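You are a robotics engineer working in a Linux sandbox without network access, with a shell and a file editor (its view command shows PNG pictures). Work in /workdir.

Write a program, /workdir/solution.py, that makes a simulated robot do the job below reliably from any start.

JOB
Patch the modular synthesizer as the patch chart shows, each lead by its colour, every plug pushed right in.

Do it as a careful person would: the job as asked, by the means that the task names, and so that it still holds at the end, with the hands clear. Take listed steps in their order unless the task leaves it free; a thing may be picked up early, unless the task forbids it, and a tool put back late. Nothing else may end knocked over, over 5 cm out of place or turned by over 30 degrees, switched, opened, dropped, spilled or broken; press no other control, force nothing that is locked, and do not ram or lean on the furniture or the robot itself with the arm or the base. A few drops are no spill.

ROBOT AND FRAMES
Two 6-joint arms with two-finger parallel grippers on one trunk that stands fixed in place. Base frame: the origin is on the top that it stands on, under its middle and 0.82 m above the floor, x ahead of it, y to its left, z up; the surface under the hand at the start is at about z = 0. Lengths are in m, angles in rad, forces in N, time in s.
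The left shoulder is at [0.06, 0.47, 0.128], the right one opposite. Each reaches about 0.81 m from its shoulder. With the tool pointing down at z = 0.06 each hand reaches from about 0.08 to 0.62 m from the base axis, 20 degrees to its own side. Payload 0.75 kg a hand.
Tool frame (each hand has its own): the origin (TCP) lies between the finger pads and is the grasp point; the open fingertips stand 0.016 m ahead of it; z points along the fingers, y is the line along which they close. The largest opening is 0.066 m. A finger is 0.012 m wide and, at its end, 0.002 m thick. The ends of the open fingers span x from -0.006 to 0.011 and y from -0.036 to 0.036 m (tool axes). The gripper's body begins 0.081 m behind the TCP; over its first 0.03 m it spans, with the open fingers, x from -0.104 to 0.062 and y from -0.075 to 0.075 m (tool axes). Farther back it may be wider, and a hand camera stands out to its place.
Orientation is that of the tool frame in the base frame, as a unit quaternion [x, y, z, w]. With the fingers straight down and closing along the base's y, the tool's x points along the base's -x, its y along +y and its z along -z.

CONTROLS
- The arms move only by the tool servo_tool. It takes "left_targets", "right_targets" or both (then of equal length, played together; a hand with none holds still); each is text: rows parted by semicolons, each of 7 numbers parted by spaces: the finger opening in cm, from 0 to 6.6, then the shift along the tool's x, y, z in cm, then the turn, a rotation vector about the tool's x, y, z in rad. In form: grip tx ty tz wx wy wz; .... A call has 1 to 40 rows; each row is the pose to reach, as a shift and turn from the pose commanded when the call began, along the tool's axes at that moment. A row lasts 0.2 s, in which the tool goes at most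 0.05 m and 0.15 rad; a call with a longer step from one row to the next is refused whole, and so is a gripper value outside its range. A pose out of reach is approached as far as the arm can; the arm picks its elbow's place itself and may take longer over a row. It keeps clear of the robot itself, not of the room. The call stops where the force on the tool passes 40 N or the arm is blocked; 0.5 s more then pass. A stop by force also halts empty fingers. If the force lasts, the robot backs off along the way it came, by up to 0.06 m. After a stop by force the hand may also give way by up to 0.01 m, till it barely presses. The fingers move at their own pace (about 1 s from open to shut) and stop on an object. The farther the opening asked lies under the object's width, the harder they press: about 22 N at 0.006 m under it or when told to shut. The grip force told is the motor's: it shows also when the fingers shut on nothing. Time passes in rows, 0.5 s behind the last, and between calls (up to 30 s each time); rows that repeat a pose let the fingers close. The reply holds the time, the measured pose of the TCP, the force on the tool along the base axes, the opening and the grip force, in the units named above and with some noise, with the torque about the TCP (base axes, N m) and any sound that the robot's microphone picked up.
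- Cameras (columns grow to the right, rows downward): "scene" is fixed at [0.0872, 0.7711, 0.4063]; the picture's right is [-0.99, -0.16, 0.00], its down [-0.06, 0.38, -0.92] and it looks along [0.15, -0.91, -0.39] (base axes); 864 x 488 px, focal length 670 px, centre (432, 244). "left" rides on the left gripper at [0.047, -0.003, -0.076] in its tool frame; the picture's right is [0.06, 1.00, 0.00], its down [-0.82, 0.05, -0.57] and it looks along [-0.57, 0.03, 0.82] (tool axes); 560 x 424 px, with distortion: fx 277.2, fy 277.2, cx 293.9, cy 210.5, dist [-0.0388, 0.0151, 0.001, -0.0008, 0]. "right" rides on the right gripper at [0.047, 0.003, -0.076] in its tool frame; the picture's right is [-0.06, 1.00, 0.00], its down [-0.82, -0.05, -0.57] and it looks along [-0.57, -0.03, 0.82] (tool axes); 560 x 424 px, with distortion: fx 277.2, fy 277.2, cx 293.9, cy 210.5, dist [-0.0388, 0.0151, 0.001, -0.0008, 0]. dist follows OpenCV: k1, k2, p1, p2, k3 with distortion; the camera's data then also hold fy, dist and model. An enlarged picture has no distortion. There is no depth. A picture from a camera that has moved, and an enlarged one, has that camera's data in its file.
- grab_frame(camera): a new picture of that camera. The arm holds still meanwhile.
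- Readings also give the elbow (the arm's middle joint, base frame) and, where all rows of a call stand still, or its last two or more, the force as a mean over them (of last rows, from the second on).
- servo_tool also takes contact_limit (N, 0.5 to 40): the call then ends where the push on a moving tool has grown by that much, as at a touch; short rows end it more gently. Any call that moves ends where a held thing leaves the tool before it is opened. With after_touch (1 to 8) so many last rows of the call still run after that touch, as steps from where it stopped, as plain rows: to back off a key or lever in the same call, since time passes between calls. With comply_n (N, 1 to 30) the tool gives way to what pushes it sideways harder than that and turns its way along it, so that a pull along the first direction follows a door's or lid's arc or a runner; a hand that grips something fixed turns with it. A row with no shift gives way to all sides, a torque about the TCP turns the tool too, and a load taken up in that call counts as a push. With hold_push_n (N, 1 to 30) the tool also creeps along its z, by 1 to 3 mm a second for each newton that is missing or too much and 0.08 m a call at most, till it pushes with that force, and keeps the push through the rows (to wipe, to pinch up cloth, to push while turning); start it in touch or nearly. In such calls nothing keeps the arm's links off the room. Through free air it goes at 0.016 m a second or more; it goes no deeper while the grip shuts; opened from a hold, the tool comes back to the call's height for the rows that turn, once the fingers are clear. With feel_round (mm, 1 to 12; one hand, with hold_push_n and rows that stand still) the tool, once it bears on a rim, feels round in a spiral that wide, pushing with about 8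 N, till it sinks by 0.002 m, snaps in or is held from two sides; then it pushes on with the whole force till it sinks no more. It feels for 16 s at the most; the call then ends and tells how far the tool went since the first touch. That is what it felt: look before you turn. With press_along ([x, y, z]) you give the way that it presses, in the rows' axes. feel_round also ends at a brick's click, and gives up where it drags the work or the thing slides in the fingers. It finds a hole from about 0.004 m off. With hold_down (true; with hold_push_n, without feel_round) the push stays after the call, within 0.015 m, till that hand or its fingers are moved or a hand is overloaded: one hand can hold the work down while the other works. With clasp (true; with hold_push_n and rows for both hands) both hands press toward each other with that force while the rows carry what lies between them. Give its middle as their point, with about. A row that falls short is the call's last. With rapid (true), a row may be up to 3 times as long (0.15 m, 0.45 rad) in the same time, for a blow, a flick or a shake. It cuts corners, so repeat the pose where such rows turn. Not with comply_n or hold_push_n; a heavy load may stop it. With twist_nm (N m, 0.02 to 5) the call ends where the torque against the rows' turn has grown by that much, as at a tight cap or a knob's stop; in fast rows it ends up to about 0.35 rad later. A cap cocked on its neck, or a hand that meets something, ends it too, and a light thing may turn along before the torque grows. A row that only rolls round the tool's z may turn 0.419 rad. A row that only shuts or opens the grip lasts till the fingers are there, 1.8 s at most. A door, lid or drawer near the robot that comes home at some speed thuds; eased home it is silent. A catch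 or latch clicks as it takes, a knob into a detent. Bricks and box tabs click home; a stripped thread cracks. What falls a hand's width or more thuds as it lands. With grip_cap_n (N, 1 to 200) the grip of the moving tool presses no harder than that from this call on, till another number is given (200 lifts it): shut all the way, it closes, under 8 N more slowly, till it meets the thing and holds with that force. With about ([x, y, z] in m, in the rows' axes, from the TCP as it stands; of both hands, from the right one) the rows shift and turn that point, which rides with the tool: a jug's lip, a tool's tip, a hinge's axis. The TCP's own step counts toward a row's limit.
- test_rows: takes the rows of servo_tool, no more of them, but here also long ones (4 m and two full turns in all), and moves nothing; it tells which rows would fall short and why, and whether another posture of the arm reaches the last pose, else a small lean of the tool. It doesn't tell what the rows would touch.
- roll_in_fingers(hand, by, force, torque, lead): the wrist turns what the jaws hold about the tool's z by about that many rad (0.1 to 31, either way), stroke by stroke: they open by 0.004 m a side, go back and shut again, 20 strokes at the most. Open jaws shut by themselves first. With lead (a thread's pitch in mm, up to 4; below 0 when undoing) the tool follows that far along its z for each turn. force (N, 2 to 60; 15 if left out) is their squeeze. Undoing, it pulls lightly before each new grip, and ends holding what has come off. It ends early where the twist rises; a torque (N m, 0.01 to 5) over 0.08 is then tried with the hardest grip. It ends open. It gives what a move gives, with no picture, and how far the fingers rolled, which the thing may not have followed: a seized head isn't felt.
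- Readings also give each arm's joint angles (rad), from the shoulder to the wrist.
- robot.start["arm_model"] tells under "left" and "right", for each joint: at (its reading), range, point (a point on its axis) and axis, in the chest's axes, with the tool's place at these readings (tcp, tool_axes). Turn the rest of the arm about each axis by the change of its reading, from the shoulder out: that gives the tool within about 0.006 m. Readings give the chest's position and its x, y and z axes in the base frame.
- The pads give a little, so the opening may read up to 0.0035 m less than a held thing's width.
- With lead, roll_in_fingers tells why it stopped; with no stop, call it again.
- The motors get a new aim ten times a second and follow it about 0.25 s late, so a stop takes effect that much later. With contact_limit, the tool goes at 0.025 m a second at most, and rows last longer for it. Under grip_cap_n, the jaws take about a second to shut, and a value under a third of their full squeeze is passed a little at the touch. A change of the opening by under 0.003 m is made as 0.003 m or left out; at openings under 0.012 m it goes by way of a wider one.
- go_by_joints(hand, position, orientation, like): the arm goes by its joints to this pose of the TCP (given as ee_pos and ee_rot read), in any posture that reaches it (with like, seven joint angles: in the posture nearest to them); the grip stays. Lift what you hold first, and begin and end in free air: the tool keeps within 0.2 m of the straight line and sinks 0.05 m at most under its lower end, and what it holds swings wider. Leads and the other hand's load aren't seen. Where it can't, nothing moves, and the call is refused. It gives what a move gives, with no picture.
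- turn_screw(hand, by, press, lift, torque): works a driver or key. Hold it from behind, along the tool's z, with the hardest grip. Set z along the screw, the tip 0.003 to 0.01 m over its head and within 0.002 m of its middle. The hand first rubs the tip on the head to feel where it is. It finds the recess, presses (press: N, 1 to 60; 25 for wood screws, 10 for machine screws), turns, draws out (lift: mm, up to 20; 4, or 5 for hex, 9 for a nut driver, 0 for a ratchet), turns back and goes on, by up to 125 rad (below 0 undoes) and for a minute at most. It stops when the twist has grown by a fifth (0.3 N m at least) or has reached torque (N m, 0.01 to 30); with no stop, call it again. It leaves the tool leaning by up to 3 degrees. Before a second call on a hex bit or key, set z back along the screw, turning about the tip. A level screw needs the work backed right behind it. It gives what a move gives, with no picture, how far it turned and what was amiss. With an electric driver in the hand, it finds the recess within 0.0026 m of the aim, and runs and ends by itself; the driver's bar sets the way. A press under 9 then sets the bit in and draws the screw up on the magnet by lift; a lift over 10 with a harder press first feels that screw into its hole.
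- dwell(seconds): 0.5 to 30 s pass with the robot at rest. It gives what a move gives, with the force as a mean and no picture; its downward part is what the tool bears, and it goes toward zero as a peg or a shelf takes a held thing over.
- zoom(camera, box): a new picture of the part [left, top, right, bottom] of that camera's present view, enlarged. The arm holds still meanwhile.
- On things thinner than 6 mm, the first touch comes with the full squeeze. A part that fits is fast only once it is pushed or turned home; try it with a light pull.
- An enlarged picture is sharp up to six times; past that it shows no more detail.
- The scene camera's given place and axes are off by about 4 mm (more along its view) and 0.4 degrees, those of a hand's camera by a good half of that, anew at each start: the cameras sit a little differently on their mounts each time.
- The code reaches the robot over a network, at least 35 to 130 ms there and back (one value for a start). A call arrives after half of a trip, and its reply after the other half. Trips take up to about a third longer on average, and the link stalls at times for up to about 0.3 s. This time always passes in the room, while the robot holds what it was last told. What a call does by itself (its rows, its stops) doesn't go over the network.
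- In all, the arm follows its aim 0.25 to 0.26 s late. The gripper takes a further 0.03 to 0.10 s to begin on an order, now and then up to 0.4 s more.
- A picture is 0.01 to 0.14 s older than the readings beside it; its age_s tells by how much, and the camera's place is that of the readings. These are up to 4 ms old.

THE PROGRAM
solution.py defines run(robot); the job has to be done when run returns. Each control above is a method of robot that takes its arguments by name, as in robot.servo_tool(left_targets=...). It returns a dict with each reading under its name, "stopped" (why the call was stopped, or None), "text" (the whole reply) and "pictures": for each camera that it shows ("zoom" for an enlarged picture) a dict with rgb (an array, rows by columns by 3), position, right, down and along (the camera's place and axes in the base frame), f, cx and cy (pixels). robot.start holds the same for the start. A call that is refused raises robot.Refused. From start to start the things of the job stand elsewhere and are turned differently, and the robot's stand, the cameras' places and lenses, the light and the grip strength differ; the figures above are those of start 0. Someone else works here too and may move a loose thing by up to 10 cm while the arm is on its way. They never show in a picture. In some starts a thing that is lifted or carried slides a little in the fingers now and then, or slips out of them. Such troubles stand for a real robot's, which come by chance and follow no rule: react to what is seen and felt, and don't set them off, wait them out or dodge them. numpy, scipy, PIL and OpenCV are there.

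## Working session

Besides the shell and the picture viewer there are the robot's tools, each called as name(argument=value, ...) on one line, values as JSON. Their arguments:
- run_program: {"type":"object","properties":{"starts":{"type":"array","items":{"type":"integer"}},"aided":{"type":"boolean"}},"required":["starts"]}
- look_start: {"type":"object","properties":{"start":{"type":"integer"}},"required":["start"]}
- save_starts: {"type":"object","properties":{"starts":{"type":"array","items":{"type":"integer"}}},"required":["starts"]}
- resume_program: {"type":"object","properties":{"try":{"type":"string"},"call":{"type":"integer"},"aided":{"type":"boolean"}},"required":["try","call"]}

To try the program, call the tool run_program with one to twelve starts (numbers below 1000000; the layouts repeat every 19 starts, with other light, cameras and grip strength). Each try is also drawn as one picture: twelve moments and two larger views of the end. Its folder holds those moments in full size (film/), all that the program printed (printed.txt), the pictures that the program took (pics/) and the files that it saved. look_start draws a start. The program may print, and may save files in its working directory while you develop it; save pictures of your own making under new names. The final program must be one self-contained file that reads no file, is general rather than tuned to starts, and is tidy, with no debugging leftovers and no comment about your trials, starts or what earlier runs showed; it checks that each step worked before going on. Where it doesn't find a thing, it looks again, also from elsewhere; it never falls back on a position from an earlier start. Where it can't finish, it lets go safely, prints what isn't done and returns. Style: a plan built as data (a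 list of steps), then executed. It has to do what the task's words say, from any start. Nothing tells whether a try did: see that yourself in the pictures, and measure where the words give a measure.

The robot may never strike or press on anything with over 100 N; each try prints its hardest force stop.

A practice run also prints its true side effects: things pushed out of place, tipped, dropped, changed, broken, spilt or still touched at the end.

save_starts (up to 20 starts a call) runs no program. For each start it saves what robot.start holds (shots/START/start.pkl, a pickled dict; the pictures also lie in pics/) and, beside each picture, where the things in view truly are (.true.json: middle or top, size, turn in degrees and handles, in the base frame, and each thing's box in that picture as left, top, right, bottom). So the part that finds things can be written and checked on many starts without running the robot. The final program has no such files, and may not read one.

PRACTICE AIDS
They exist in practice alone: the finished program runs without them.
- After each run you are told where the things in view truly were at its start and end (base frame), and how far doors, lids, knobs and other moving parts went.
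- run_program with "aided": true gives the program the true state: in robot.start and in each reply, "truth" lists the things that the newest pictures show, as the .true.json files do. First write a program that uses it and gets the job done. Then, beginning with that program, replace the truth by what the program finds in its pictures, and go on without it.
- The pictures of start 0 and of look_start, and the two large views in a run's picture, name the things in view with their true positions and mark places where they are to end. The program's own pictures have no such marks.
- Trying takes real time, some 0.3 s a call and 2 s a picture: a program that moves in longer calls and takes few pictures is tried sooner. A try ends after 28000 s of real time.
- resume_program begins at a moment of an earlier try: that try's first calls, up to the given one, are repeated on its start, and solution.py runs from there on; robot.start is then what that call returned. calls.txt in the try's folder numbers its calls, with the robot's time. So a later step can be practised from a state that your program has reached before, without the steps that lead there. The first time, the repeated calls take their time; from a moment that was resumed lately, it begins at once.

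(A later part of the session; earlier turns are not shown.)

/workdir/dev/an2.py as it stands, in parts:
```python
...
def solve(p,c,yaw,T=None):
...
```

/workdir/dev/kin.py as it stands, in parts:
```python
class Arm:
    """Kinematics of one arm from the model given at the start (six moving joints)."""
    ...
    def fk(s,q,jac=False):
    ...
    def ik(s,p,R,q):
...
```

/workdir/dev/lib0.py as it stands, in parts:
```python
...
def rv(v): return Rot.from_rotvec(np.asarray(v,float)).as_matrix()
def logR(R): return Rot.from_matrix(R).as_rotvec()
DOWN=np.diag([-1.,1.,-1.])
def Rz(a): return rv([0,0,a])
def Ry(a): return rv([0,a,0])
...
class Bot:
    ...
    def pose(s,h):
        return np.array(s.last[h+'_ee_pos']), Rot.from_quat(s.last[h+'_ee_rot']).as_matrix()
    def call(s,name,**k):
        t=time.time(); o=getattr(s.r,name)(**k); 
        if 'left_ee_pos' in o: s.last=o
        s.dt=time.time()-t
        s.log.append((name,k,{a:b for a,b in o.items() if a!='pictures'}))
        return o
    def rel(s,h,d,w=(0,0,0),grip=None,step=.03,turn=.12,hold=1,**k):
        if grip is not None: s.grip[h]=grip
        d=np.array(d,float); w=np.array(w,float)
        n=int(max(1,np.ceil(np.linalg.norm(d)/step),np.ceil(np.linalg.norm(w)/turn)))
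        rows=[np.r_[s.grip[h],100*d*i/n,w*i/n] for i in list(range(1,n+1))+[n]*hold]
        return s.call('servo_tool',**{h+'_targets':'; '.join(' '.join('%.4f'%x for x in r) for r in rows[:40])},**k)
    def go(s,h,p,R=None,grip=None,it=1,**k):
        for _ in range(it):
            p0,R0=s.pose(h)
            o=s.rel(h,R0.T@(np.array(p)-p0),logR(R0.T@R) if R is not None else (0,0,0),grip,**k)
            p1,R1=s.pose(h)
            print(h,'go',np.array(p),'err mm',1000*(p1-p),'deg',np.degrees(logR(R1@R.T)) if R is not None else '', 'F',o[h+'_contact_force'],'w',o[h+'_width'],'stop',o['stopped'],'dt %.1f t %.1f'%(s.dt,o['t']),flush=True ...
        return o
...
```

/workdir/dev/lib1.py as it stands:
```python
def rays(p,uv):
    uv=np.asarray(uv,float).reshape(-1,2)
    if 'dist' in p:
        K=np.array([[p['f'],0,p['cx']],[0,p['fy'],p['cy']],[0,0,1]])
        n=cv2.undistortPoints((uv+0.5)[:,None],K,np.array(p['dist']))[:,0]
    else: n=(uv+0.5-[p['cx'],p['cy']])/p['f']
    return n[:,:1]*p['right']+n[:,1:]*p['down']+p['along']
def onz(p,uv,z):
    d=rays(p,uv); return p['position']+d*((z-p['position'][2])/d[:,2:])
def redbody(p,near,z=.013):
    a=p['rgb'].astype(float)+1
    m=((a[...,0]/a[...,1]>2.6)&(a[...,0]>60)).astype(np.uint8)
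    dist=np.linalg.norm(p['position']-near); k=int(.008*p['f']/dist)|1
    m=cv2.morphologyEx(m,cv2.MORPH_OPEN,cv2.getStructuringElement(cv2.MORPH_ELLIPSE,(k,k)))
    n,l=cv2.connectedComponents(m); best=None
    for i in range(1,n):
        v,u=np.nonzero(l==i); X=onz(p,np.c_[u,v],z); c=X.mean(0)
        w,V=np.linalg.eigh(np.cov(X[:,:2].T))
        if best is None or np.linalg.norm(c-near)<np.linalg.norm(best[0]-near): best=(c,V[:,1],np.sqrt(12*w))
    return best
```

```bash
cd /workdir; cat > dev/an5.py <<'EOF'
exec(open('dev/an4.py').read().split("def model")[0])
def model(arm,r,u,S):
    P=dict(zip(S,np.split(u,np.cumsum([len(S[k]) for k in S]))))
    z=np.zeros(6); q=r['q']
    d=P['off']+P.get('comp',z)*r['g']+P.get('back',z)*r['dir']+P.get('gain',z)*(q-arm.at)+P.get('tau',z)*r['tau']+P.get('gs',z)*np.tanh(r['g']/.05)
    p0,R0=arm.fk(q); p,R,J,pt=arm.fk(q+d,True); dR=R@R0.T
    if 'len' in P: p=p+P['len'][0]*(pt[2]-pt[1])/.3+P['len'][1]*(pt[4]-pt[2])/.3
    m=P['mount']; pos=p+dR@(r['p']['position']-p0)+R@m[:3]; Rc=R@rv(m[3:])@R0.T@r['Rr']
    if 'base' in P: pos=pos+P['base']
    if 'tilt' in P: T=rv(np.r_[P['tilt'],0]); pos=T@(pos-arm.P[1])+arm.P[1]; Rc=T@Rc
    return pos,Rc
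PR=dict(off=[.06]*6,mount=[.002]*3+[.004]*3,comp=[.02]*6,back=[.02]*6,gain=[.03]*6,tau=[.02]*6,gs=[.02]*6,len=[.005]*2,base=[.01]*3,tilt=[.02]*2)
for extra in ([],['base'],['tilt'],['len'],['base','tilt'],['base','tilt','comp'],['base','tilt','gain'],['base','tilt','tau'],['base','tilt','len'],['base','tilt','back']):
    S={k:PR[k] for k in ['off','mount']+extra}; sig=np.concatenate(list(S.values())); E=[]; U=[]
    for st,h,arm,D,x in data:
        def f(u):
            e=[]
            for r in D:
                pos,Rc=model(arm,r,u,S); e.append(np.r_[(pos-r['pos']-Rz(x[2])@[.002,0,.004])/.0005,logR(Rc@r['Rc'].T)/.002])
            f.e=np.array(e); return np.r_[np.ravel(e),u/sig]
        u=np.zeros(len(sig))
        for it in range(3):
            e=f(u); J=np.array([(f(u+1e-5*d)-e)/1e-5 for d in np.eye(len(u))]).T; u-=np.linalg.solve(J.T@J,J.T@e)
        f(u); E+=list(f.e); U.append(u)
    E=np.array(E); print(extra,'mm',np.round(E[:,:3].std(0)*.5,2),'deg',np.round(E[:,3:].std(0)*.115,2))
    if len(extra)>=2: print(np.round(np.array(U)[:,6:]*1000,1))
EOF
time python3 dev/an5.py
```

```text
[] mm [1.02 1.21 1.04] deg [0.22 0.2  0.19]
['base'] mm [0.5  0.38 0.63] deg [0.07 0.08 0.08]
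['tilt'] mm [0.81 1.01 0.87] deg [0.08 0.13 0.09]
['len'] mm [0.88 0.78 0.7 ] deg [0.21 0.18 0.17]
['base', 'tilt'] mm [0.23 0.2  0.17] deg [0.04 0.05 0.03]
[[ 0.   1.   1.1 -1.5  3.1 -0.1 -8.7 -3.4 -1.3  5.3 -9.7]
 [-3.6 -1.7  5.2 -2.6  0.4  0.6  4.   1.9  0.2 -3.1 12.9]
 [ 1.5  1.9  0.3  0.  -0.7 -0.2  0.4  3.4 -1.6 -5.7  9.4]
 [ 2.4  1.1  0.3 -1.   4.8 -0.1 -7.9 -0.8 -0.2 -3.2  6.6]]
['base', 'tilt', 'comp'] mm [0.23 0.2  0.16] deg [0.04 0.05 0.03]
[[  0.1   1.    1.   -1.4   3.3  -0.1  -8.7  -3.7  -1.5   4.6 -10.2   0.    0.1   0.6   0.7  -4.2  -3.9]
 [ -3.6  -1.7   4.8  -2.5   0.3   0.6   3.8   1.7   0.1  -6.1  14.6   0.   -0.2   0.2  -2.9  -1.   -0.3]
 [  1.5   1.8   0.3   0.   -0.7  -0.2   0.3   3.3  -1.7  -5.1   9.7   0.    0.    0.1  -0.7  -0.7  -9.3]
 [  2.4   1.1   0.2  -1.1   4.9  -0.1  -7.9  -0.7  -0.3  -3.4   6.7   0.    0.1  -0.   -0.2  -1.5  -2.8]]
['base', 'tilt', 'gain'] mm [0.23 0.19 0.17] deg [0.04 0.05 0.03]
[[  0.    1.    0.9  -1.5   3.1  -0.1  -8.8  -3.2  -1.    2.3 -11.3  -2.8   0.6   1.   -1.6   1.9  -0.1]
 [ -3.6  -1.7   4.8  -2.5   0.2   0.6   3.8   1.6   0.2  -4.8  13.9  -0.8  -1.    0.1   1.4   0.2  -0.1]
 [  1.5   1.9   0.2   0.   -0.7  -0.2   0.3   3.6  -1.3  -6.8   8.7  -1.7   0.    0.4  -0.5   0.6  -0.3]
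 [  2.4   1.1   0.1  -1.    4.7  -0.1  -7.9  -0.7  -0.2  -3.    6.5  -0.6   0.   -0.1  -0.1   0.8  -0.1]]
['base', 'tilt', 'tau'] mm [0.23 0.2  0.15] deg [0.04 0.05 0.03]
[[ 0.   1.   1.1 -1.5  3.1 -0.1 -8.8 -3.4 -1.3  5.2 -9.7  0.1  0.  -0.  -0.6  0.  -0.6]
 [-3.6 -1.7  5.2 -2.6  0.4  0.6  4.   1.8  0.3 -3.2 12.8  0.   0.1 -0.2  0.2  0.2  0. ]
 [ 1.5  1.9  0.3  0.  -0.7 -0.2  0.4  3.3 -1.8 -5.7  9.4  0.1 -0.   0.1  0.2 -0.2 -2.3]
 [ 2.4  1.1  0.2 -1.   4.8 -0.1 -7.8 -0.7 -0.3 -3.2  6.6  0.1 -0.2  0.2  0.  -0.3  0.5]]
['base', 'tilt', 'len'] mm [0.23 0.2  0.16] deg [0.04 0.05 0.03]
[[ 0.   1.   1.  -1.5  3.1 -0.1 -8.7 -3.6 -1.4  5.2 -9.7 -0.  -0.1]
 [-3.5 -1.6  4.6 -2.5  0.4  0.6  4.4  2.6  0.2 -3.  12.9 -0.6 -0.5]
 [ 1.5  1.9  0.3  0.  -0.7 -0.2  0.4  3.3 -1.6 -5.7  9.4 -0.  -0. ]
 [ 2.4  1.1  0.  -1.   4.8 -0.1 -7.7 -0.3 -0.3 -3.   6.5 -0.1 -0.4]]
['base', 'tilt', 'back'] mm [0.23 0.2  0.16] deg [0.04 0.05 0.03]
[[ 0.   1.   1.  -1.5  3.2 -0.1 -8.7 -3.4 -1.3  5.  -9.9 -0.1  0.1  0.1 -0.   0.1 -0.1]
 [-3.6 -1.7  5.1 -2.5  0.3  0.6  3.9  1.8  0.3 -3.4 13.  -0.  -0.2  0.2  0.1  0.1 -0.1]
 [ 1.5  1.8  0.3  0.1 -0.7 -0.2  0.4  3.4 -1.6 -5.8  9.3 -0.1  0.1  0.1  0.  -0.  -0.1]
 [ 2.4  1.1  0.2 -1.   4.7 -0.1 -7.9 -0.7 -0.3 -3.4  6.7  0.1 -0.  -0.2  0.1 -0.1 -0.1]]
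real	0m25.806s
user	0m25.455s
sys	0m0.145s
```

```bash
cd /workdir; cat > dev/e4.py <<'EOF'
def run(robot):
    import sys; sys.stdout=open('log.txt','w')
    b=Bot(robot); h='left'; arm=Arm(robot.start,h); rec=[]
    b.go('right',[0.3,-.4,.25],DOWN)
    qc=arm.at.copy(); pc,Rc=arm.fk(qc)
    def note(tag):
        q=np.array(b.last[h+'_joint angles'])[arm.k]; qm,_=arm.ik(*b.pose(h),q); p,R,J,_=arm.fk(q,True)
        tau=J.T@np.r_[b.last[h+'_contact_force'],b.last[h+'_moment']]
        print('%-8s t %6.1f'%(tag,b.last['t']),'q-qc',np.round(1000*(q-qc)).astype(int),'dp',np.round(1000*(b.pose(h)[0]-pc),1),'tau',np.round(tau,2))
    def cmd(p,R,tag,**k):
        nonlocal pc,Rc,qc
        b.rel(h,Rc.T@(p-pc),logR(Rc.T@R),**k); pc,Rc=np.array(p),R; qc,_=arm.ik(pc,Rc,qc); note(tag)
    note('start')
    cmd(np.array([.3,.05,.12]),DOWN@Ry(-.3),'down')
    for d in (.5,.5,1,1,2,4,8,8): b.call('dwell',seconds=d); note('dwell')
    cmd(np.array([.3,.05,.17]),DOWN@Ry(-.3),'up')
    for d in (.5,.5,1,1,2,4,8,8): b.call('dwell',seconds=d); note('dwell')
    for i in range(8): cmd(pc+[0,0,-.002],Rc,'z-2')
    for i in range(6): cmd(pc+[0.001,0,0],Rc,'x+1')
    for i in range(6): cmd(pc+[0,0.001,0],Rc,'y+1')
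    q0=qc.copy()
    for sg in (1,-1,1,-1):
        for i in range(2): cmd(*arm.fk(qc+sg*.04),'all%+d'%sg)
EOF
cat dev/lib0.py dev/lib1.py dev/kin.py dev/e4.py > solution.py
```

```text
(no output)
```

run_program(starts=[0])

```text
start 0: the program ran to its end; ended at 96 s after 47 calls; force stops 0; side effects: none; picture: runs/006_start0/film.png
truly, at the start (base frame, m): red patch lead middle [0.176, 0.257, 0.01]; red plug middle [0.161, 0.162, 0.013], turned 98.0 degrees; red plug middle [0.205, 0.165, 0.013], turned 59.0 degrees; yellow patch lead middle [0.219, -0.338, 0.01]; yellow plug middle [0.19, -0.246, 0.013], turned 110.0 degrees; blue patch lead middle [0.268, 0.264, 0.01]; blue plug middle [0.253, 0.168, 0.013], turned 153.0 degrees; blue plug middle [0.297, 0.172, 0.013], turned 52.0 degrees; green patch lead middle [0.311, -0.332, 0.01]; green plug middle [0.282, -0.24, 0.013], turned 100.0 degrees; green plug middle [0.326, -0.236, 0.013], turned 106.0 degrees; purple patch lead middle [0.36, 0.27, 0.01]; purple plug middle [0.345, 0.175, 0.013], turned 101.0 degrees; purple plug middle [0.388, 0.178, 0.013], turned 143.0 degrees; orange patch lead middle [0.402, -0.325, 0.01]; orange plug middle [0.374, -0.233, 0.013], turned 110.0 degrees
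truly, at the end (base frame, m): red patch lead middle [0.176, 0.257, 0.01]; red plug middle [0.161, 0.162, 0.013], turned 98.0 degrees; red plug middle [0.205, 0.165, 0.013], turned 59.0 degrees; yellow patch lead middle [0.219, -0.338, 0.01]; yellow plug middle [0.19, -0.246, 0.013], turned 110.0 degrees; blue patch lead middle [0.268, 0.264, 0.01]; blue plug middle [0.253, 0.168, 0.013], turned 153.0 degrees; blue plug middle [0.297, 0.172, 0.013], turned 52.0 degrees; green patch lead middle [0.311, -0.332, 0.01]; green plug middle [0.282, -0.24, 0.013], turned 100.0 degrees; green plug middle [0.326, -0.236, 0.013], turned 106.0 degrees; purple patch lead middle [0.36, 0.27, 0.01]; purple plug middle [0.345, 0.175, 0.013], turned 101.0 degrees; purple plug middle [0.388, 0.178, 0.013], turned 143.0 degrees; orange patch lead middle [0.402, -0.325, 0.01]; orange plug middle [0.374, -0.233, 0.013], turned 110.0 degrees
```

```bash
cd /workdir; cat runs/006_start0/log.txt
```

```text
right go [ 0.3  -0.4   0.25] err mm [ 3.   0.3 -1.6] deg [0.573  0.3438 0.1146] F [4.2, 2.0, 2.4] w 0.066 stop None dt 0.7 t 2.6
start    t    2.6 q-qc [ 1  0 -2 -1  1  1] dp [-0.1 -0.3  0.3] tau [ 0.33  0.51  1.01  0.16  0.43 -0.04]
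down     t    4.8 q-qc [-5 -8 -8  9  4 -8] dp [ 0.9 -0.5  6.2] tau [ 0.18 -0.67 -0.85 -0.04 -0.24 -0.02]
dwell    t    5.9 q-qc [-5 -8 -6  9  2 -8] dp [ 0.8 -0.4  5.8] tau [-0.08 -1.11 -0.98 -0.13 -0.13  0.03]
dwell    t    7.0 q-qc [-5 -8 -6  9  2 -7] dp [ 0.7 -0.2  5.2] tau [ 0.3  -0.56 -0.69  0.07 -0.19  0.03]
dwell    t    8.6 q-qc [-5 -8 -4  9  2 -7] dp [0.5 0.  4.7] tau [-0.16 -0.57 -0.34 -0.07  0.09  0.03]
dwell    t   10.2 q-qc [-5 -6 -4  7  2 -7] dp [0.7 0.1 4.3] tau [-0.01 -0.63 -0.41 -0.03  0.05  0.01]
dwell    t   12.8 q-qc [-3 -6 -3  7  2 -7] dp [0.6 0.2 3.5] tau [ 0.1  -0.15 -0.06  0.1   0.09  0.03]
dwell    t   17.4 q-qc [-3 -5 -3  7  0 -7] dp [0.3 0.2 2.9] tau [-0.05 -0.15  0.2   0.04  0.28  0.02]
dwell    t   26.0 q-qc [-3 -3 -1  7  0 -7] dp [0.4 0.4 1.8] tau [ 0.2  -0.4  -0.21  0.06  0.    0.02]
dwell    t   34.6 q-qc [-3 -3 -1  7  0 -7] dp [0.2 0.3 0.9] tau [-0.24 -0.07  0.23 -0.03  0.22 -0.02]
up       t   35.9 q-qc [ 0 25 10  1 -6  4] dp [ -0.3   0.3 -16. ] tau [-0.09  1.37  1.02  0.2   0.03  0.01]
dwell    t   37.0 q-qc [ 0 25 10 -1 -6  4] dp [ -0.5   0.  -15.2] tau [-0.35  1.04  0.46  0.01 -0.23  0.  ]
dwell    t   38.1 q-qc [ 0 25  9 -1 -4  4] dp [ -0.4  -0.3 -14.6] tau [-0.13  1.19  0.73  0.11 -0.09 -0.02]
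dwell    t   39.7 q-qc [ 0 24  7 -1 -4  4] dp [ -0.5  -0.3 -13.8] tau [-0.44  1.26  0.4  -0.03 -0.35 -0.  ]
dwell    t   41.3 q-qc [ 0 24  7 -1 -4  4] dp [ -0.4  -0.4 -13.1] tau [ 0.07  0.86  0.31  0.12 -0.24 -0.02]
dwell    t   43.9 q-qc [ 2 22  5 -1 -4  4] dp [ -0.4  -0.7 -12.1] tau [ 0.14  0.8  -0.14  0.1  -0.59 -0.02]
dwell    t   48.5 q-qc [ 2 20  3 -1 -2  4] dp [ -0.5  -1.  -10.7] tau [-0.03  0.52 -0.48  0.   -0.69  0.  ]
dwell    t   57.1 q-qc [ 2 17  3 -1 -2  4] dp [-0.6 -1.1 -8.6] tau [-0.25  0.14 -0.46 -0.18 -0.46 -0.01]
dwell    t   65.7 q-qc [ 2 15  3 -1 -2  4] dp [-0.7 -1.  -7.4] tau [-0.1   0.4  -0.36 -0.08 -0.51 -0.02]
z-2      t   66.7 q-qc [ 2 12 -3  0  4  2] dp [-0.7 -1.  -5.4] tau [ 0.76  0.01 -1.2   0.15 -0.86 -0.01]
z-2      t   67.8 q-qc [ 2 11 -4  0  3  1] dp [-0.6 -1.8 -4.3] tau [ 0.37 -0.39 -2.04 -0.12 -1.36  0.  ]
z-2      t   68.8 q-qc [  2  11 -10   0   5   2] dp [-0.5 -1.9 -2.5] tau [ 0.51 -0.63 -1.74  0.01 -0.99  0.  ]
z-2      t   69.8 q-qc [ 2 10 -5 -1  4  2] dp [-0.8 -1.  -3.5] tau [ 0.38 -0.42 -1.39 -0.01 -0.81 -0.04]
z-2      t   70.8 q-qc [ 2  9 -4 -1  3  3] dp [-0.8 -1.3 -2.4] tau [ 0.29 -0.96 -1.93 -0.14 -0.95 -0.03]
z-2      t   71.8 q-qc [ 2  8 -5  0  4  3] dp [-0.7 -1.5 -2.4] tau [ 0.39 -0.9  -1.94 -0.07 -0.98 -0.01]
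z-2      t   72.9 q-qc [ 2  7 -7  0  5  3] dp [-0.9 -1.4 -1.3] tau [ 0.05 -0.95 -1.78 -0.22 -0.83  0.  ]
z-2      t   73.9 q-qc [ 2  6 -6  1  4  2] dp [-1.  -1.4 -0.8] tau [ 0.19 -1.02 -1.58 -0.12 -0.67 -0.01]
x+1      t   74.9 q-qc [ 4  5 -4  0  4  4] dp [-1.9 -1.3 -0.9] tau [ 0.28 -0.74 -1.24 -0.02 -0.5  -0.01]
x+1      t   75.9 q-qc [ 4  3 -1  0  2  6] dp [-1.4 -0.9 -1.2] tau [-0.2  -0.67 -1.14 -0.21 -0.45 -0.  ]
x+1      t   76.9 q-qc [4 2 1 0 1 8] dp [-1.7 -0.5 -1.3] tau [0.23 0.   0.07 0.16 0.12 0.03]
x+1      t   77.9 q-qc [1 0 4 0 1 4] dp [-1.1  0.6 -1.2] tau [-0.12 -0.17 -0.11 -0.03  0.09  0.03]
x+1      t   79.0 q-qc [ 1 -1  5 -1  1  6] dp [-1.2  0.6 -1.2] tau [-0.07 -0.17  0.47  0.02  0.56  0.03]
x+1      t   80.0 q-qc [ 3 -3  7 -1  1  6] dp [-1.4  0.7 -1. ] tau [-0.05  1.07  1.69  0.23  0.83  0.02]
y+1      t   81.0 q-qc [ 3  1  2 -1  3  6] dp [-1.2 -0.4 -0.8] tau [-0.48  0.34  1.46  0.02  0.99  0.01]
y+1      t   82.0 q-qc [ 4  4 -3 -1  5  7] dp [-1.1 -1.4 -0.8] tau [-0.02 -0.41 -0.82 -0.12 -0.34 -0.01]
y+1      t   83.1 q-qc [ 5  7 -8 -1  5  7] dp [-0.9 -2.5 -1. ] tau [ 0.13 -0.84 -1.62 -0.17 -0.76  0.01]
y+1      t   84.2 q-qc [ 4 10 -6 -1  3  7] dp [-1.1 -2.  -3. ] tau [ 0.28 -0.64 -1.83 -0.13 -1.03  0.02]
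y+1      t   85.2 q-qc [ 2 13 -8 -1  3  6] dp [-0.7 -2.1 -4.3] tau [ 0.39 -0.39 -1.61 -0.06 -0.97  0.  ]
y+1      t   86.3 q-qc [ 3 17 -8 -1  3  6] dp [-0.5 -2.2 -5.5] tau [ 0.95 -0.14 -1.54  0.22 -1.07  0.03]
all+1    t   87.5 q-qc [ -2 -12  -4  -8  -7   3] dp [ 2.4 -1.4  6.8] tau [-0.13 -1.14 -1.19 -0.25 -0.48 -0.02]
all+1    t   88.7 q-qc [ -4 -12  -6  -4  -3   0] dp [ 2.5 -1.7  6.8] tau [-0.12 -0.6  -0.3  -0.15 -0.05 -0.03]
all-1    t   89.9 q-qc [ 0 28  3  3  7 -1] dp [ -1.7   2.3 -14.1] tau [0.25 1.47 0.86 0.31 0.05 0.04]
all-1    t   91.2 q-qc [ 0 28  3  3 12 -1] dp [ -2.1   1.9 -14.5] tau [0.   1.37 1.01 0.26 0.23 0.04]
all+1    t   92.4 q-qc [ -4  -9 -16  -2   7  -4] dp [ 2.5 -2.   8.6] tau [ 0.11 -1.01 -0.95 -0.15 -0.37  0.  ]
all+1    t   93.6 q-qc [ -2 -14  -6  -7  -6  -2] dp [ 2.9 -2.5  8. ] tau [ 0.   -1.28 -1.02 -0.19 -0.24 -0.01]
all-1    t   94.8 q-qc [ 0 28  6  5  6  3] dp [ -2.    2.1 -14.3] tau [-0.02  1.31  0.75  0.16  0.03  0.03]
all-1    t   96.0 q-qc [ 1 28  6  3  8  5] dp [ -2.4   1.8 -15.5] tau [-0.29  1.24  1.13  0.13  0.41  0.02]
```

```bash
cd /workdir; mkdir -p src; cat > src/a_base.py <<'EOF'
"""Patch a modular synthesizer as its patch chart shows.

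The panel's jacks serve as the target on which both arms and their cameras are calibrated.
Each plug is pinched from above where it lies, swung upright in the fingers against the other
hand's fingertip, measured in the hand, set over its jack, pushed home and checked.
"""
import itertools

import cv2
import numpy as np
from scipy import ndimage
from scipy.spatial.transform import Rotation

HANDS = ("left", "right")
UP = np.array([0.0, 0.0, 1.0])

# The synthesizer, in its own frame: origin in the middle of the panel, x towards the knobs.
PANEL_Z = 0.054
MAT_Z = 0.008
HALF_CASE = np.array([0.075, 0.154])
JACKS = {(c, r): np.array([0.0145 - 0.034 * r, 0.12 - 0.048 * c, 0.0])
         for c in range(6) for r in range(3)}
GRID = np.array(list(JACKS.values()))
RING_RADIUS = 0.0056


class Trouble(Exception):
    """A step did not work out."""


def say(*words):
    print(*words, flush=True)


# ---------------------------------------------------------------- geometry

def unit(v):
    v = np.asarray(v, float)
    return v / (np.linalg.norm(v, axis=-1, keepdims=True) + 1e-12)


def norm(v):
    return np.linalg.norm(v, axis=-1)


def turn(vector):
    return cv2.Rodrigues(np.asarray(vector, float))[0]


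def turn_of(matrix):
    return Rotation.from_matrix(matrix).as_rotvec()


def wrap(angle):
    return (angle + np.pi) % (2 * np.pi) - np.pi


def angle_about(axis, u, v):
    return np.arctan2(axis @ np.cross(u, v), u @ v - (u @ axis) * (v @ axis))


def tool_axes(heading, pitch=0.0, roll=0.0):
    """Fingers down with the tool's x along `heading`, then pitched about y and rolled about x."""
    return (turn([0, 0, heading]) @ np.diag([1.0, -1.0, -1.0])
            @ turn([0, pitch, 0]) @ turn([roll, 0, 0]))


def gauss_newton(residuals, x, steps, rounds):
    """Least squares with a numerical Jacobian; returns the solution and its information matrix."""
    x = np.array(x, float)
    for _ in range(rounds):
        e = residuals(x)
        jac = np.array([(residuals(x + d) - e) / h for d, h in zip(np.diag(steps), steps)]).T
        info = jac.T @ jac
        x -= np.linalg.solve(info, jac.T @ e)
    return x, info


class View:
    """A picture with the place and the axes (right, down, along) of its camera."""

    def __init__(self, picture, place=None, axes=None):
        told = np.array([picture[k] for k in ("right", "down", "along")], float).T
        self.told_place = np.array(picture["position"], float)
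        self.told_axes = Rotation.from_matrix(told).as_matrix()
        self.place = self.told_place if place is None else place
        self.axes = self.told_axes if axes is None else axes
        self.rgb = np.asarray(picture["rgb"])
        self.size = np.array(self.rgb.shape[1::-1])
        self.focal = np.array([picture["f"], picture.get("fy", picture["f"])], float)
        self.centre = np.array([picture["cx"], picture["cy"]], float) - 0.5
        self.dist = np.array(picture.get("dist", np.zeros(5)), float)

    def project(self, points, place=None, axes=None):
        d = (points - (self.place if place is None else place)) @ (self.axes if axes is None else axes)
        x, y = np.moveaxis(d[..., :2] / np.maximum(d[..., 2:], 1e-4), -1, 0)
        k1, k2, p1, p2, k3 = self.dist
        r = np.minimum(x * x + y * y, 3.0)
        g = 1 + r * (k1 + r * (k2 + r * k3))
        bent = [x * g + 2 * p1 * x * y + p2 * (r + 2 * np.minimum(x * x, 3.0)),
                y * g + 2 * p2 * x * y + p1 * (r + 2 * np.minimum(y * y, 3.0))]
        return np.stack(bent, -1) * self.focal + self.centre

    def rays(self, pixels):
        flat = ((np.asarray(pixels, float) - self.centre) / self.focal).reshape(-1, 1, 2)
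        flat = cv2.undistortPoints(flat, np.eye(3), self.dist)[:, 0]
        return unit(np.c_[flat, np.ones(len(flat))] @ self.axes.T)

    def on_level(self, pixels, z):
        rays = self.rays(pixels)
        return self.place + rays * ((z - self.place[2]) / np.minimum(rays[:, 2:], -1e-3))

    def shows(self, pixels, margin=0):
        return np.all((pixels >= margin) & (pixels <= self.size - 1 - margin), axis=-1)

    def sample(self, image, points):
        """The image's values where an (m, n, 3) array of points falls; zero outside."""
        pixels = np.clip(self.project(points), -1e4, 1e4).astype(np.float32)
        return cv2.remap(image, pixels[..., 0], pixels[..., 1], cv2.INTER_LINEAR)

    def grey(self):
        return self.rgb.astype(np.float32).mean(2)


def level_map(centre, axes, half, step):
    """Points of a level raster about `centre`; rows run along the first axis."""
    a, b = (np.arange(-round(h / step), round(h / step) + 1) * step for h in half)
    return centre + a[:, None, None] * axes[:, 0] + b[None, :, None] * axes[:, 1]


# ---------------------------------------------------------------- the arms

class Chain:
    """One arm's kinematics, and the errors between its readings and the truth.

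    The errors are six joint offsets, the shift and tilt of the arm's foot, and the shift and
    turn of the camera on its mount.
    """
    SPREAD = np.array([0.05] * 6 + [0.005] * 3 + [0.01] * 2 + [0.002] * 3 + [0.003] * 3)

    def __init__(self, start, hand):
        model = start["arm_model"][hand]
        chest, origin = np.array(start["chest axes"], float).T, np.array(start["chest position"])
        moving = [i for i, axis in enumerate(model["axis"]) if norm(axis) > 0.5]
        self.moving = moving
        self.at = np.array(model["at"])[moving]
        self.low, self.high = np.array(model["range"])[moving].T
        self.points = np.array(model["point"])[moving] @ chest.T + origin
        self.axes = unit(np.array(model["axis"])[moving] @ chest.T)
        self.tcp = chest @ model["tcp"] + origin
        self.tool = Rotation.from_matrix(chest @ np.array(model["tool_axes"]).T).as_matrix()
        self.shoulder = self.points[1]
        self.errors = np.zeros(len(self.SPREAD))

    def links(self, q):
        """The TCP, the tool's axes and the joints' places as the readings would give them."""
        rot, shift, joints = np.eye(3), np.zeros(3), []
        for axis, point, angle in zip(self.axes, self.points, q - self.at):
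            joints.append(rot @ point + shift)
            step = turn(axis * angle)
            shift, rot = shift + rot @ (point - step @ point), rot @ step
        return rot @ self.tcp + shift, rot @ self.tool, np.array(joints)

    def read_pose(self, q):
        return self.links(q)[:2]

    def read_joints(self, p, rot):
        """The joint angles (elbow up, wrist bent forward) for a pose; None if out of reach."""
        a, (_, shoulder, elbow, _, wrist, _) = self.axes, self.points
        change = rot @ self.tool.T
        goal = p + change @ (wrist - self.tcp) - shoulder
        upper, fore = elbow - shoulder, wrist - elbow
        bend = (goal @ goal - upper @ upper - fore @ fore) / (2 * norm(upper) * norm(fore))
        if abs(bend) > 1:
            return None
        now = angle_about(a[2], upper, fore)
        t2 = np.sign(now) * np.arccos(bend) - now
        t0 = angle_about(a[0], wrist - shoulder, goal)
        t1 = angle_about(a[1], upper + turn(a[2] * t2) @ fore, turn(-a[0] * t0) @ goal)
        rest = (turn(a[0] * t0) @ turn(a[1] * t1) @ turn(a[2] * t2)).T @ change
        last = rest @ a[5]
        t4 = np.arccos(np.clip(a[3] @ last, -1, 1)) - self.at[4]
        t3 = angle_about(a[3], turn(a[4] * t4) @ a[5], last)
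        rest = (turn(a[3] * t3) @ turn(a[4] * t4)).T @ rest
        t5 = angle_about(a[5], a[4], rest @ a[4])
        return wrap(self.at + [t0, t1, t2, t3, t4, t5])

    def true_pose(self, q, errors=None):
        e = self.errors if errors is None else errors
        p, rot = self.read_pose(q + e[:6])
        tilt = turn([e[9], e[10], 0.0])
        return self.shoulder + tilt @ (p - self.shoulder) + e[6:9], tilt @ rot

    def true_joints(self, p, rot):
        """The readings at which the tool truly has this pose; None if out of reach."""
        e = self.errors
        tilt = turn([e[9], e[10], 0.0]).T
        q = self.read_joints(self.shoulder + tilt @ (p - e[6:9] - self.shoulder), tilt @ rot)
        return None if q is None else wrap(q - e[:6])

    def true_camera(self, q, place, axes, errors=None):
        """Where a hand camera truly is whose place and axes are told so at the readings q."""
        e = self.errors if errors is None else errors
        (p0, r0), (p, rot) = self.read_pose(q), self.true_pose(q, e)
        return p + rot @ (r0.T @ (place - p0) + e[11:14]), rot @ turn(e[14:17]) @ r0.T @ axes

    def room(self, q):
        """How far the joints are from their stops, a stretched elbow and a straight wrist."""
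        if q is None:
            return -1.0
        return min(np.min(q - self.low), np.min(self.high - q), q[2] - 0.2, q[4] - 0.2)


class Hand:
    """Moves one arm in true coordinates.

    Friction makes every joint stop short of its command.  The command therefore leads the goal
    by a sag and half a dead band for each joint, which are learnt from move to move.
    """
    HALF_BAND = np.array([0.002, 0.019, 0.007, 0.004, 0.005, 0.003])

    def __init__(self, link, name):
        self.link, self.name = link, name
        self.chain = Chain(link.state, name)
        self.grip = min(link.state[name + "_width"], 0.066)
        self.command = self.read_pose()
        self.lead = np.c_[np.zeros(6), self.HALF_BAND]
        self.doubt = np.array([np.diag([h, h / 3]) ** 2 for h in self.HALF_BAND])
        self.way = np.zeros(6)
        self.lens = View(link.state["pictures"][name])
        p, rot = self.read_pose()
        self.mount = rot.T @ (self.lens.told_place - p), rot.T @ self.lens.told_axes

    def read(self, what):
        return self.link.state[f"{self.name}_{what}"]

    def read_pose(self):
        return np.array(self.read("ee_pos")), Rotation.from_quat(self.read("ee_rot")).as_matrix()

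    def joints(self):
        told = np.array(self.read("joint angles"))[self.chain.moving]
        fine = self.chain.read_joints(*self.read_pose())
        return fine if fine is not None and np.abs(fine - told).max() < 0.02 else told

    def pose(self):
        return self.chain.true_pose(self.joints())

    def camera_at(self, p, rot):
        e = self.chain.errors
        return p + rot @ (self.mount[0] + e[11:14]), rot @ turn(e[14:17]) @ self.mount[1]

    def servo(self, poses, **options):
        """Send poses, given like the readings, as the rows of one call."""
        p0, r0 = self.command
        rows = [np.r_[100 * self.grip, 100 * r0.T @ (p - p0), turn_of(r0.T @ rot)] for p, rot in poses]
        options[self.name + "_targets"] = "; ".join(" ".join(f"{x:.5f}" for x in row) for row in rows)
        reply = self.link.call("servo_tool", **options)
        self.command = poses[-1]
        if reply["stopped"] or "hold_push_n" in options:
            self.command = self.read_pose()
            self.doubt[:, 0, 0] += (2 * self.HALF_BAND) ** 2
        return reply

    def set_grip(self, opening, **options):
        self.grip = opening
        return self.servo([self.command] * 2, **options)

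    def follow(self, path, pace=0.03, **options):
        """Follow a path of joint readings; returns why the arm stopped early, or None."""
        before = self.joints()
        poses, q = [self.command], before
        for goal in path:
            self.way = np.where(np.abs(goal - q) > 0.0007, np.sign(goal - q), self.way)
            q = np.where(np.abs(goal - q) > 0.0007, goal, q)
            aim = goal + self.lead[:, 0] + self.lead[:, 1] * self.way
            (p0, r0), (p, rot) = poses[-1], self.chain.read_pose(aim)
            swing = turn_of(r0.T @ rot)
            count = int(max(norm(p - p0) / pace, norm(swing) / 0.14)) + 1
            poses += [(p0 + (p - p0) * i / count, r0 @ turn(swing * i / count)) for i in range(1, count + 1)]
        poses = poses[1:] + poses[-1:]
        for i in range(0, len(poses), 21):
            stopped = self.servo(poses[i:i + 21], **options)["stopped"]
            if stopped:
                return stopped
        self.learn(path[-1] - self.joints(), np.abs(path[-1] - before).max())
        return None

    def learn(self, short, travel):
        for j, h in enumerate(self.HALF_BAND):
            self.doubt[j] += np.diag([0.0007 ** 2 + min(travel, 1.0) * (h / 2) ** 2, min(travel, 1.0) * (h / 6) ** 2])
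            seen = np.array([1.0, self.way[j]])
            gain = self.doubt[j] @ seen / (seen @ self.doubt[j] @ seen + 0.0015 ** 2)
            self.lead[j] += gain * np.clip(short[j], -3 * h - 0.01, 3 * h + 0.01)
            self.lead[j, 1] = np.clip(self.lead[j, 1], 0.3 * h, 1.6 * h)
            self.doubt[j] -= np.outer(gain, seen @ self.doubt[j])

    def line(self, p, rot, start=None, pace=0.03):
        """Joint readings along the straight way to a pose; None where it leaves the arm's reach."""
        q0 = self.joints() if start is None else start
        q1 = self.chain.true_joints(p, rot)
        if self.chain.room(q1) < 0:
            return None
        p0 = self.chain.true_pose(q0)[0]
        count = int(max(norm(p - p0) / (0.9 * pace), np.abs(q1 - q0).max() / 0.11)) + 1
        path = [q0]
        for s in np.arange(1, count + 1) / count:
            q = self.chain.true_joints(p0 + s * (p - p0), self.chain.true_pose(q0 + s * (q1 - q0))[1])
            if self.chain.room(q) < min(0.0, self.chain.room(q0)) - 0.01 or np.abs(q - path[-1]).max() > 0.6:
                return None
            path.append(q)
        return path[1:]

    def move(self, p, rot, pace=0.03, **options):
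        """Go to a pose in a straight line, or by the joints where no straight line leads there."""
        path = self.line(p, rot, pace=pace)
        if path is None:
            q0, q1 = self.joints(), self.chain.true_joints(p, rot)
            if self.chain.room(q1) < 0:
                raise Trouble(f"the {self.name} hand can't reach {np.round(p, 3)}")
            path = list(np.linspace(q0, q1, int(np.abs(q1 - q0).max() / 0.06) + 2)[1:])
        return self.follow(path, pace, **options)

    def settle(self, p, rot, within, point=np.zeros(3), tries=5):
        """Correct the pose until `point` (tool frame) is that near its goal; returns what is left."""
        for i in range(tries + 1):
            now, axes = self.pose()
            miss = now + axes @ point - p - rot @ point
            if i == tries or np.all(np.abs(miss) <= within):
                return miss
            self.move(p, rot)

    def look(self, point=None, width=None):
        """A picture of the hand's camera: whole, or enlarged to `width` metres about `point`."""
        if point is None:
            view = View(self.link.call("grab_frame", camera=self.name)["pictures"][self.name])
        else:
            place, axes = self.camera_at(*self.pose())
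            size = self.lens.size
            half = np.clip(width / norm(point - place) * self.lens.focal[0] / size[0], 0.17, 1.0) * size / 2
            middle = np.clip(self.lens.project(point, place, axes), half, size - half)
            box = [int(round(x)) for x in np.r_[middle - half, middle + half]]
            view = View(self.link.call("zoom", camera=self.name, box=box)["pictures"]["zoom"])
        view.hand, view.joints, view.opening = self, self.joints(), self.read("width")
        self.place_view(view)
        return view

    def place_view(self, view):
        view.place, view.axes = self.chain.true_camera(view.joints, view.told_place, view.told_axes)
        p0, r0 = self.chain.read_pose(view.joints)
        view.tool_axes = view.axes @ self.camera_at(np.zeros(3), np.eye(3))[1].T
        view.tcp = view.place - self.camera_at(np.zeros(3), view.tool_axes)[0]


class Link:
    """Calls the robot and keeps its latest readings."""

    def __init__(self, robot):
        self.robot, self.state = robot, robot.start

    def call(self, control, **arguments):
        try:
            reply = getattr(self.robot, control)(**arguments)
        except self.robot.Refused as refusal:
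            raise Trouble(f"{control} was refused: {refusal}") from refusal
        if "left_ee_pos" in reply:
            self.state = reply
        return reply
EOF
sed -i '/^        p0, r0 = self.chain.read_pose(view.joints)$/d' src/a_base.py
cat > dev/t1.py <<'EOF'
exec(open('src/a_base.py').read())
import pickle
np.set_printoptions(precision=4,suppress=True)
rng=np.random.default_rng(0)
for st in (0,2,7):
  S=pickle.load(open(f'shots/{st}/start.pkl','rb'))
  for h in HANDS:
    c=Chain(S,h); c.errors=rng.normal(size=17)*c.SPREAD; E=[]
    for i in range(300):
        q=rng.uniform([-1,-.8,.3,-2.5,.3,-2.9],[2,1.1,2.4,2.5,2,2.9]); p,R=c.true_pose(q); q1=c.true_joints(p,R)
        a,B=c.true_pose(q1); E.append((np.abs(q1-q).max(),norm(a-p),norm(turn_of(B@R.T))))
    print(st,h,np.percentile(E,90,axis=0),np.max(E,0))
EOF
python3 dev/t1.py
```

```text
0 left [0.0013 0.0001 0.0002] [5.8596 0.0002 0.0002]
0 right [0.0014 0.0001 0.0001] [5.7126 0.0002 0.0001]
2 left [0.0017 0.0001 0.0001] [4.8325 0.0002 0.0001]
2 right [0.0011 0.0001 0.    ] [4.014  0.0001 0.    ]
7 left [0.0013 0.0001 0.    ] [4.6738 0.0001 0.    ]
7 right [0.0015 0.0001 0.0001] [3.3858 0.0002 0.0001]
```

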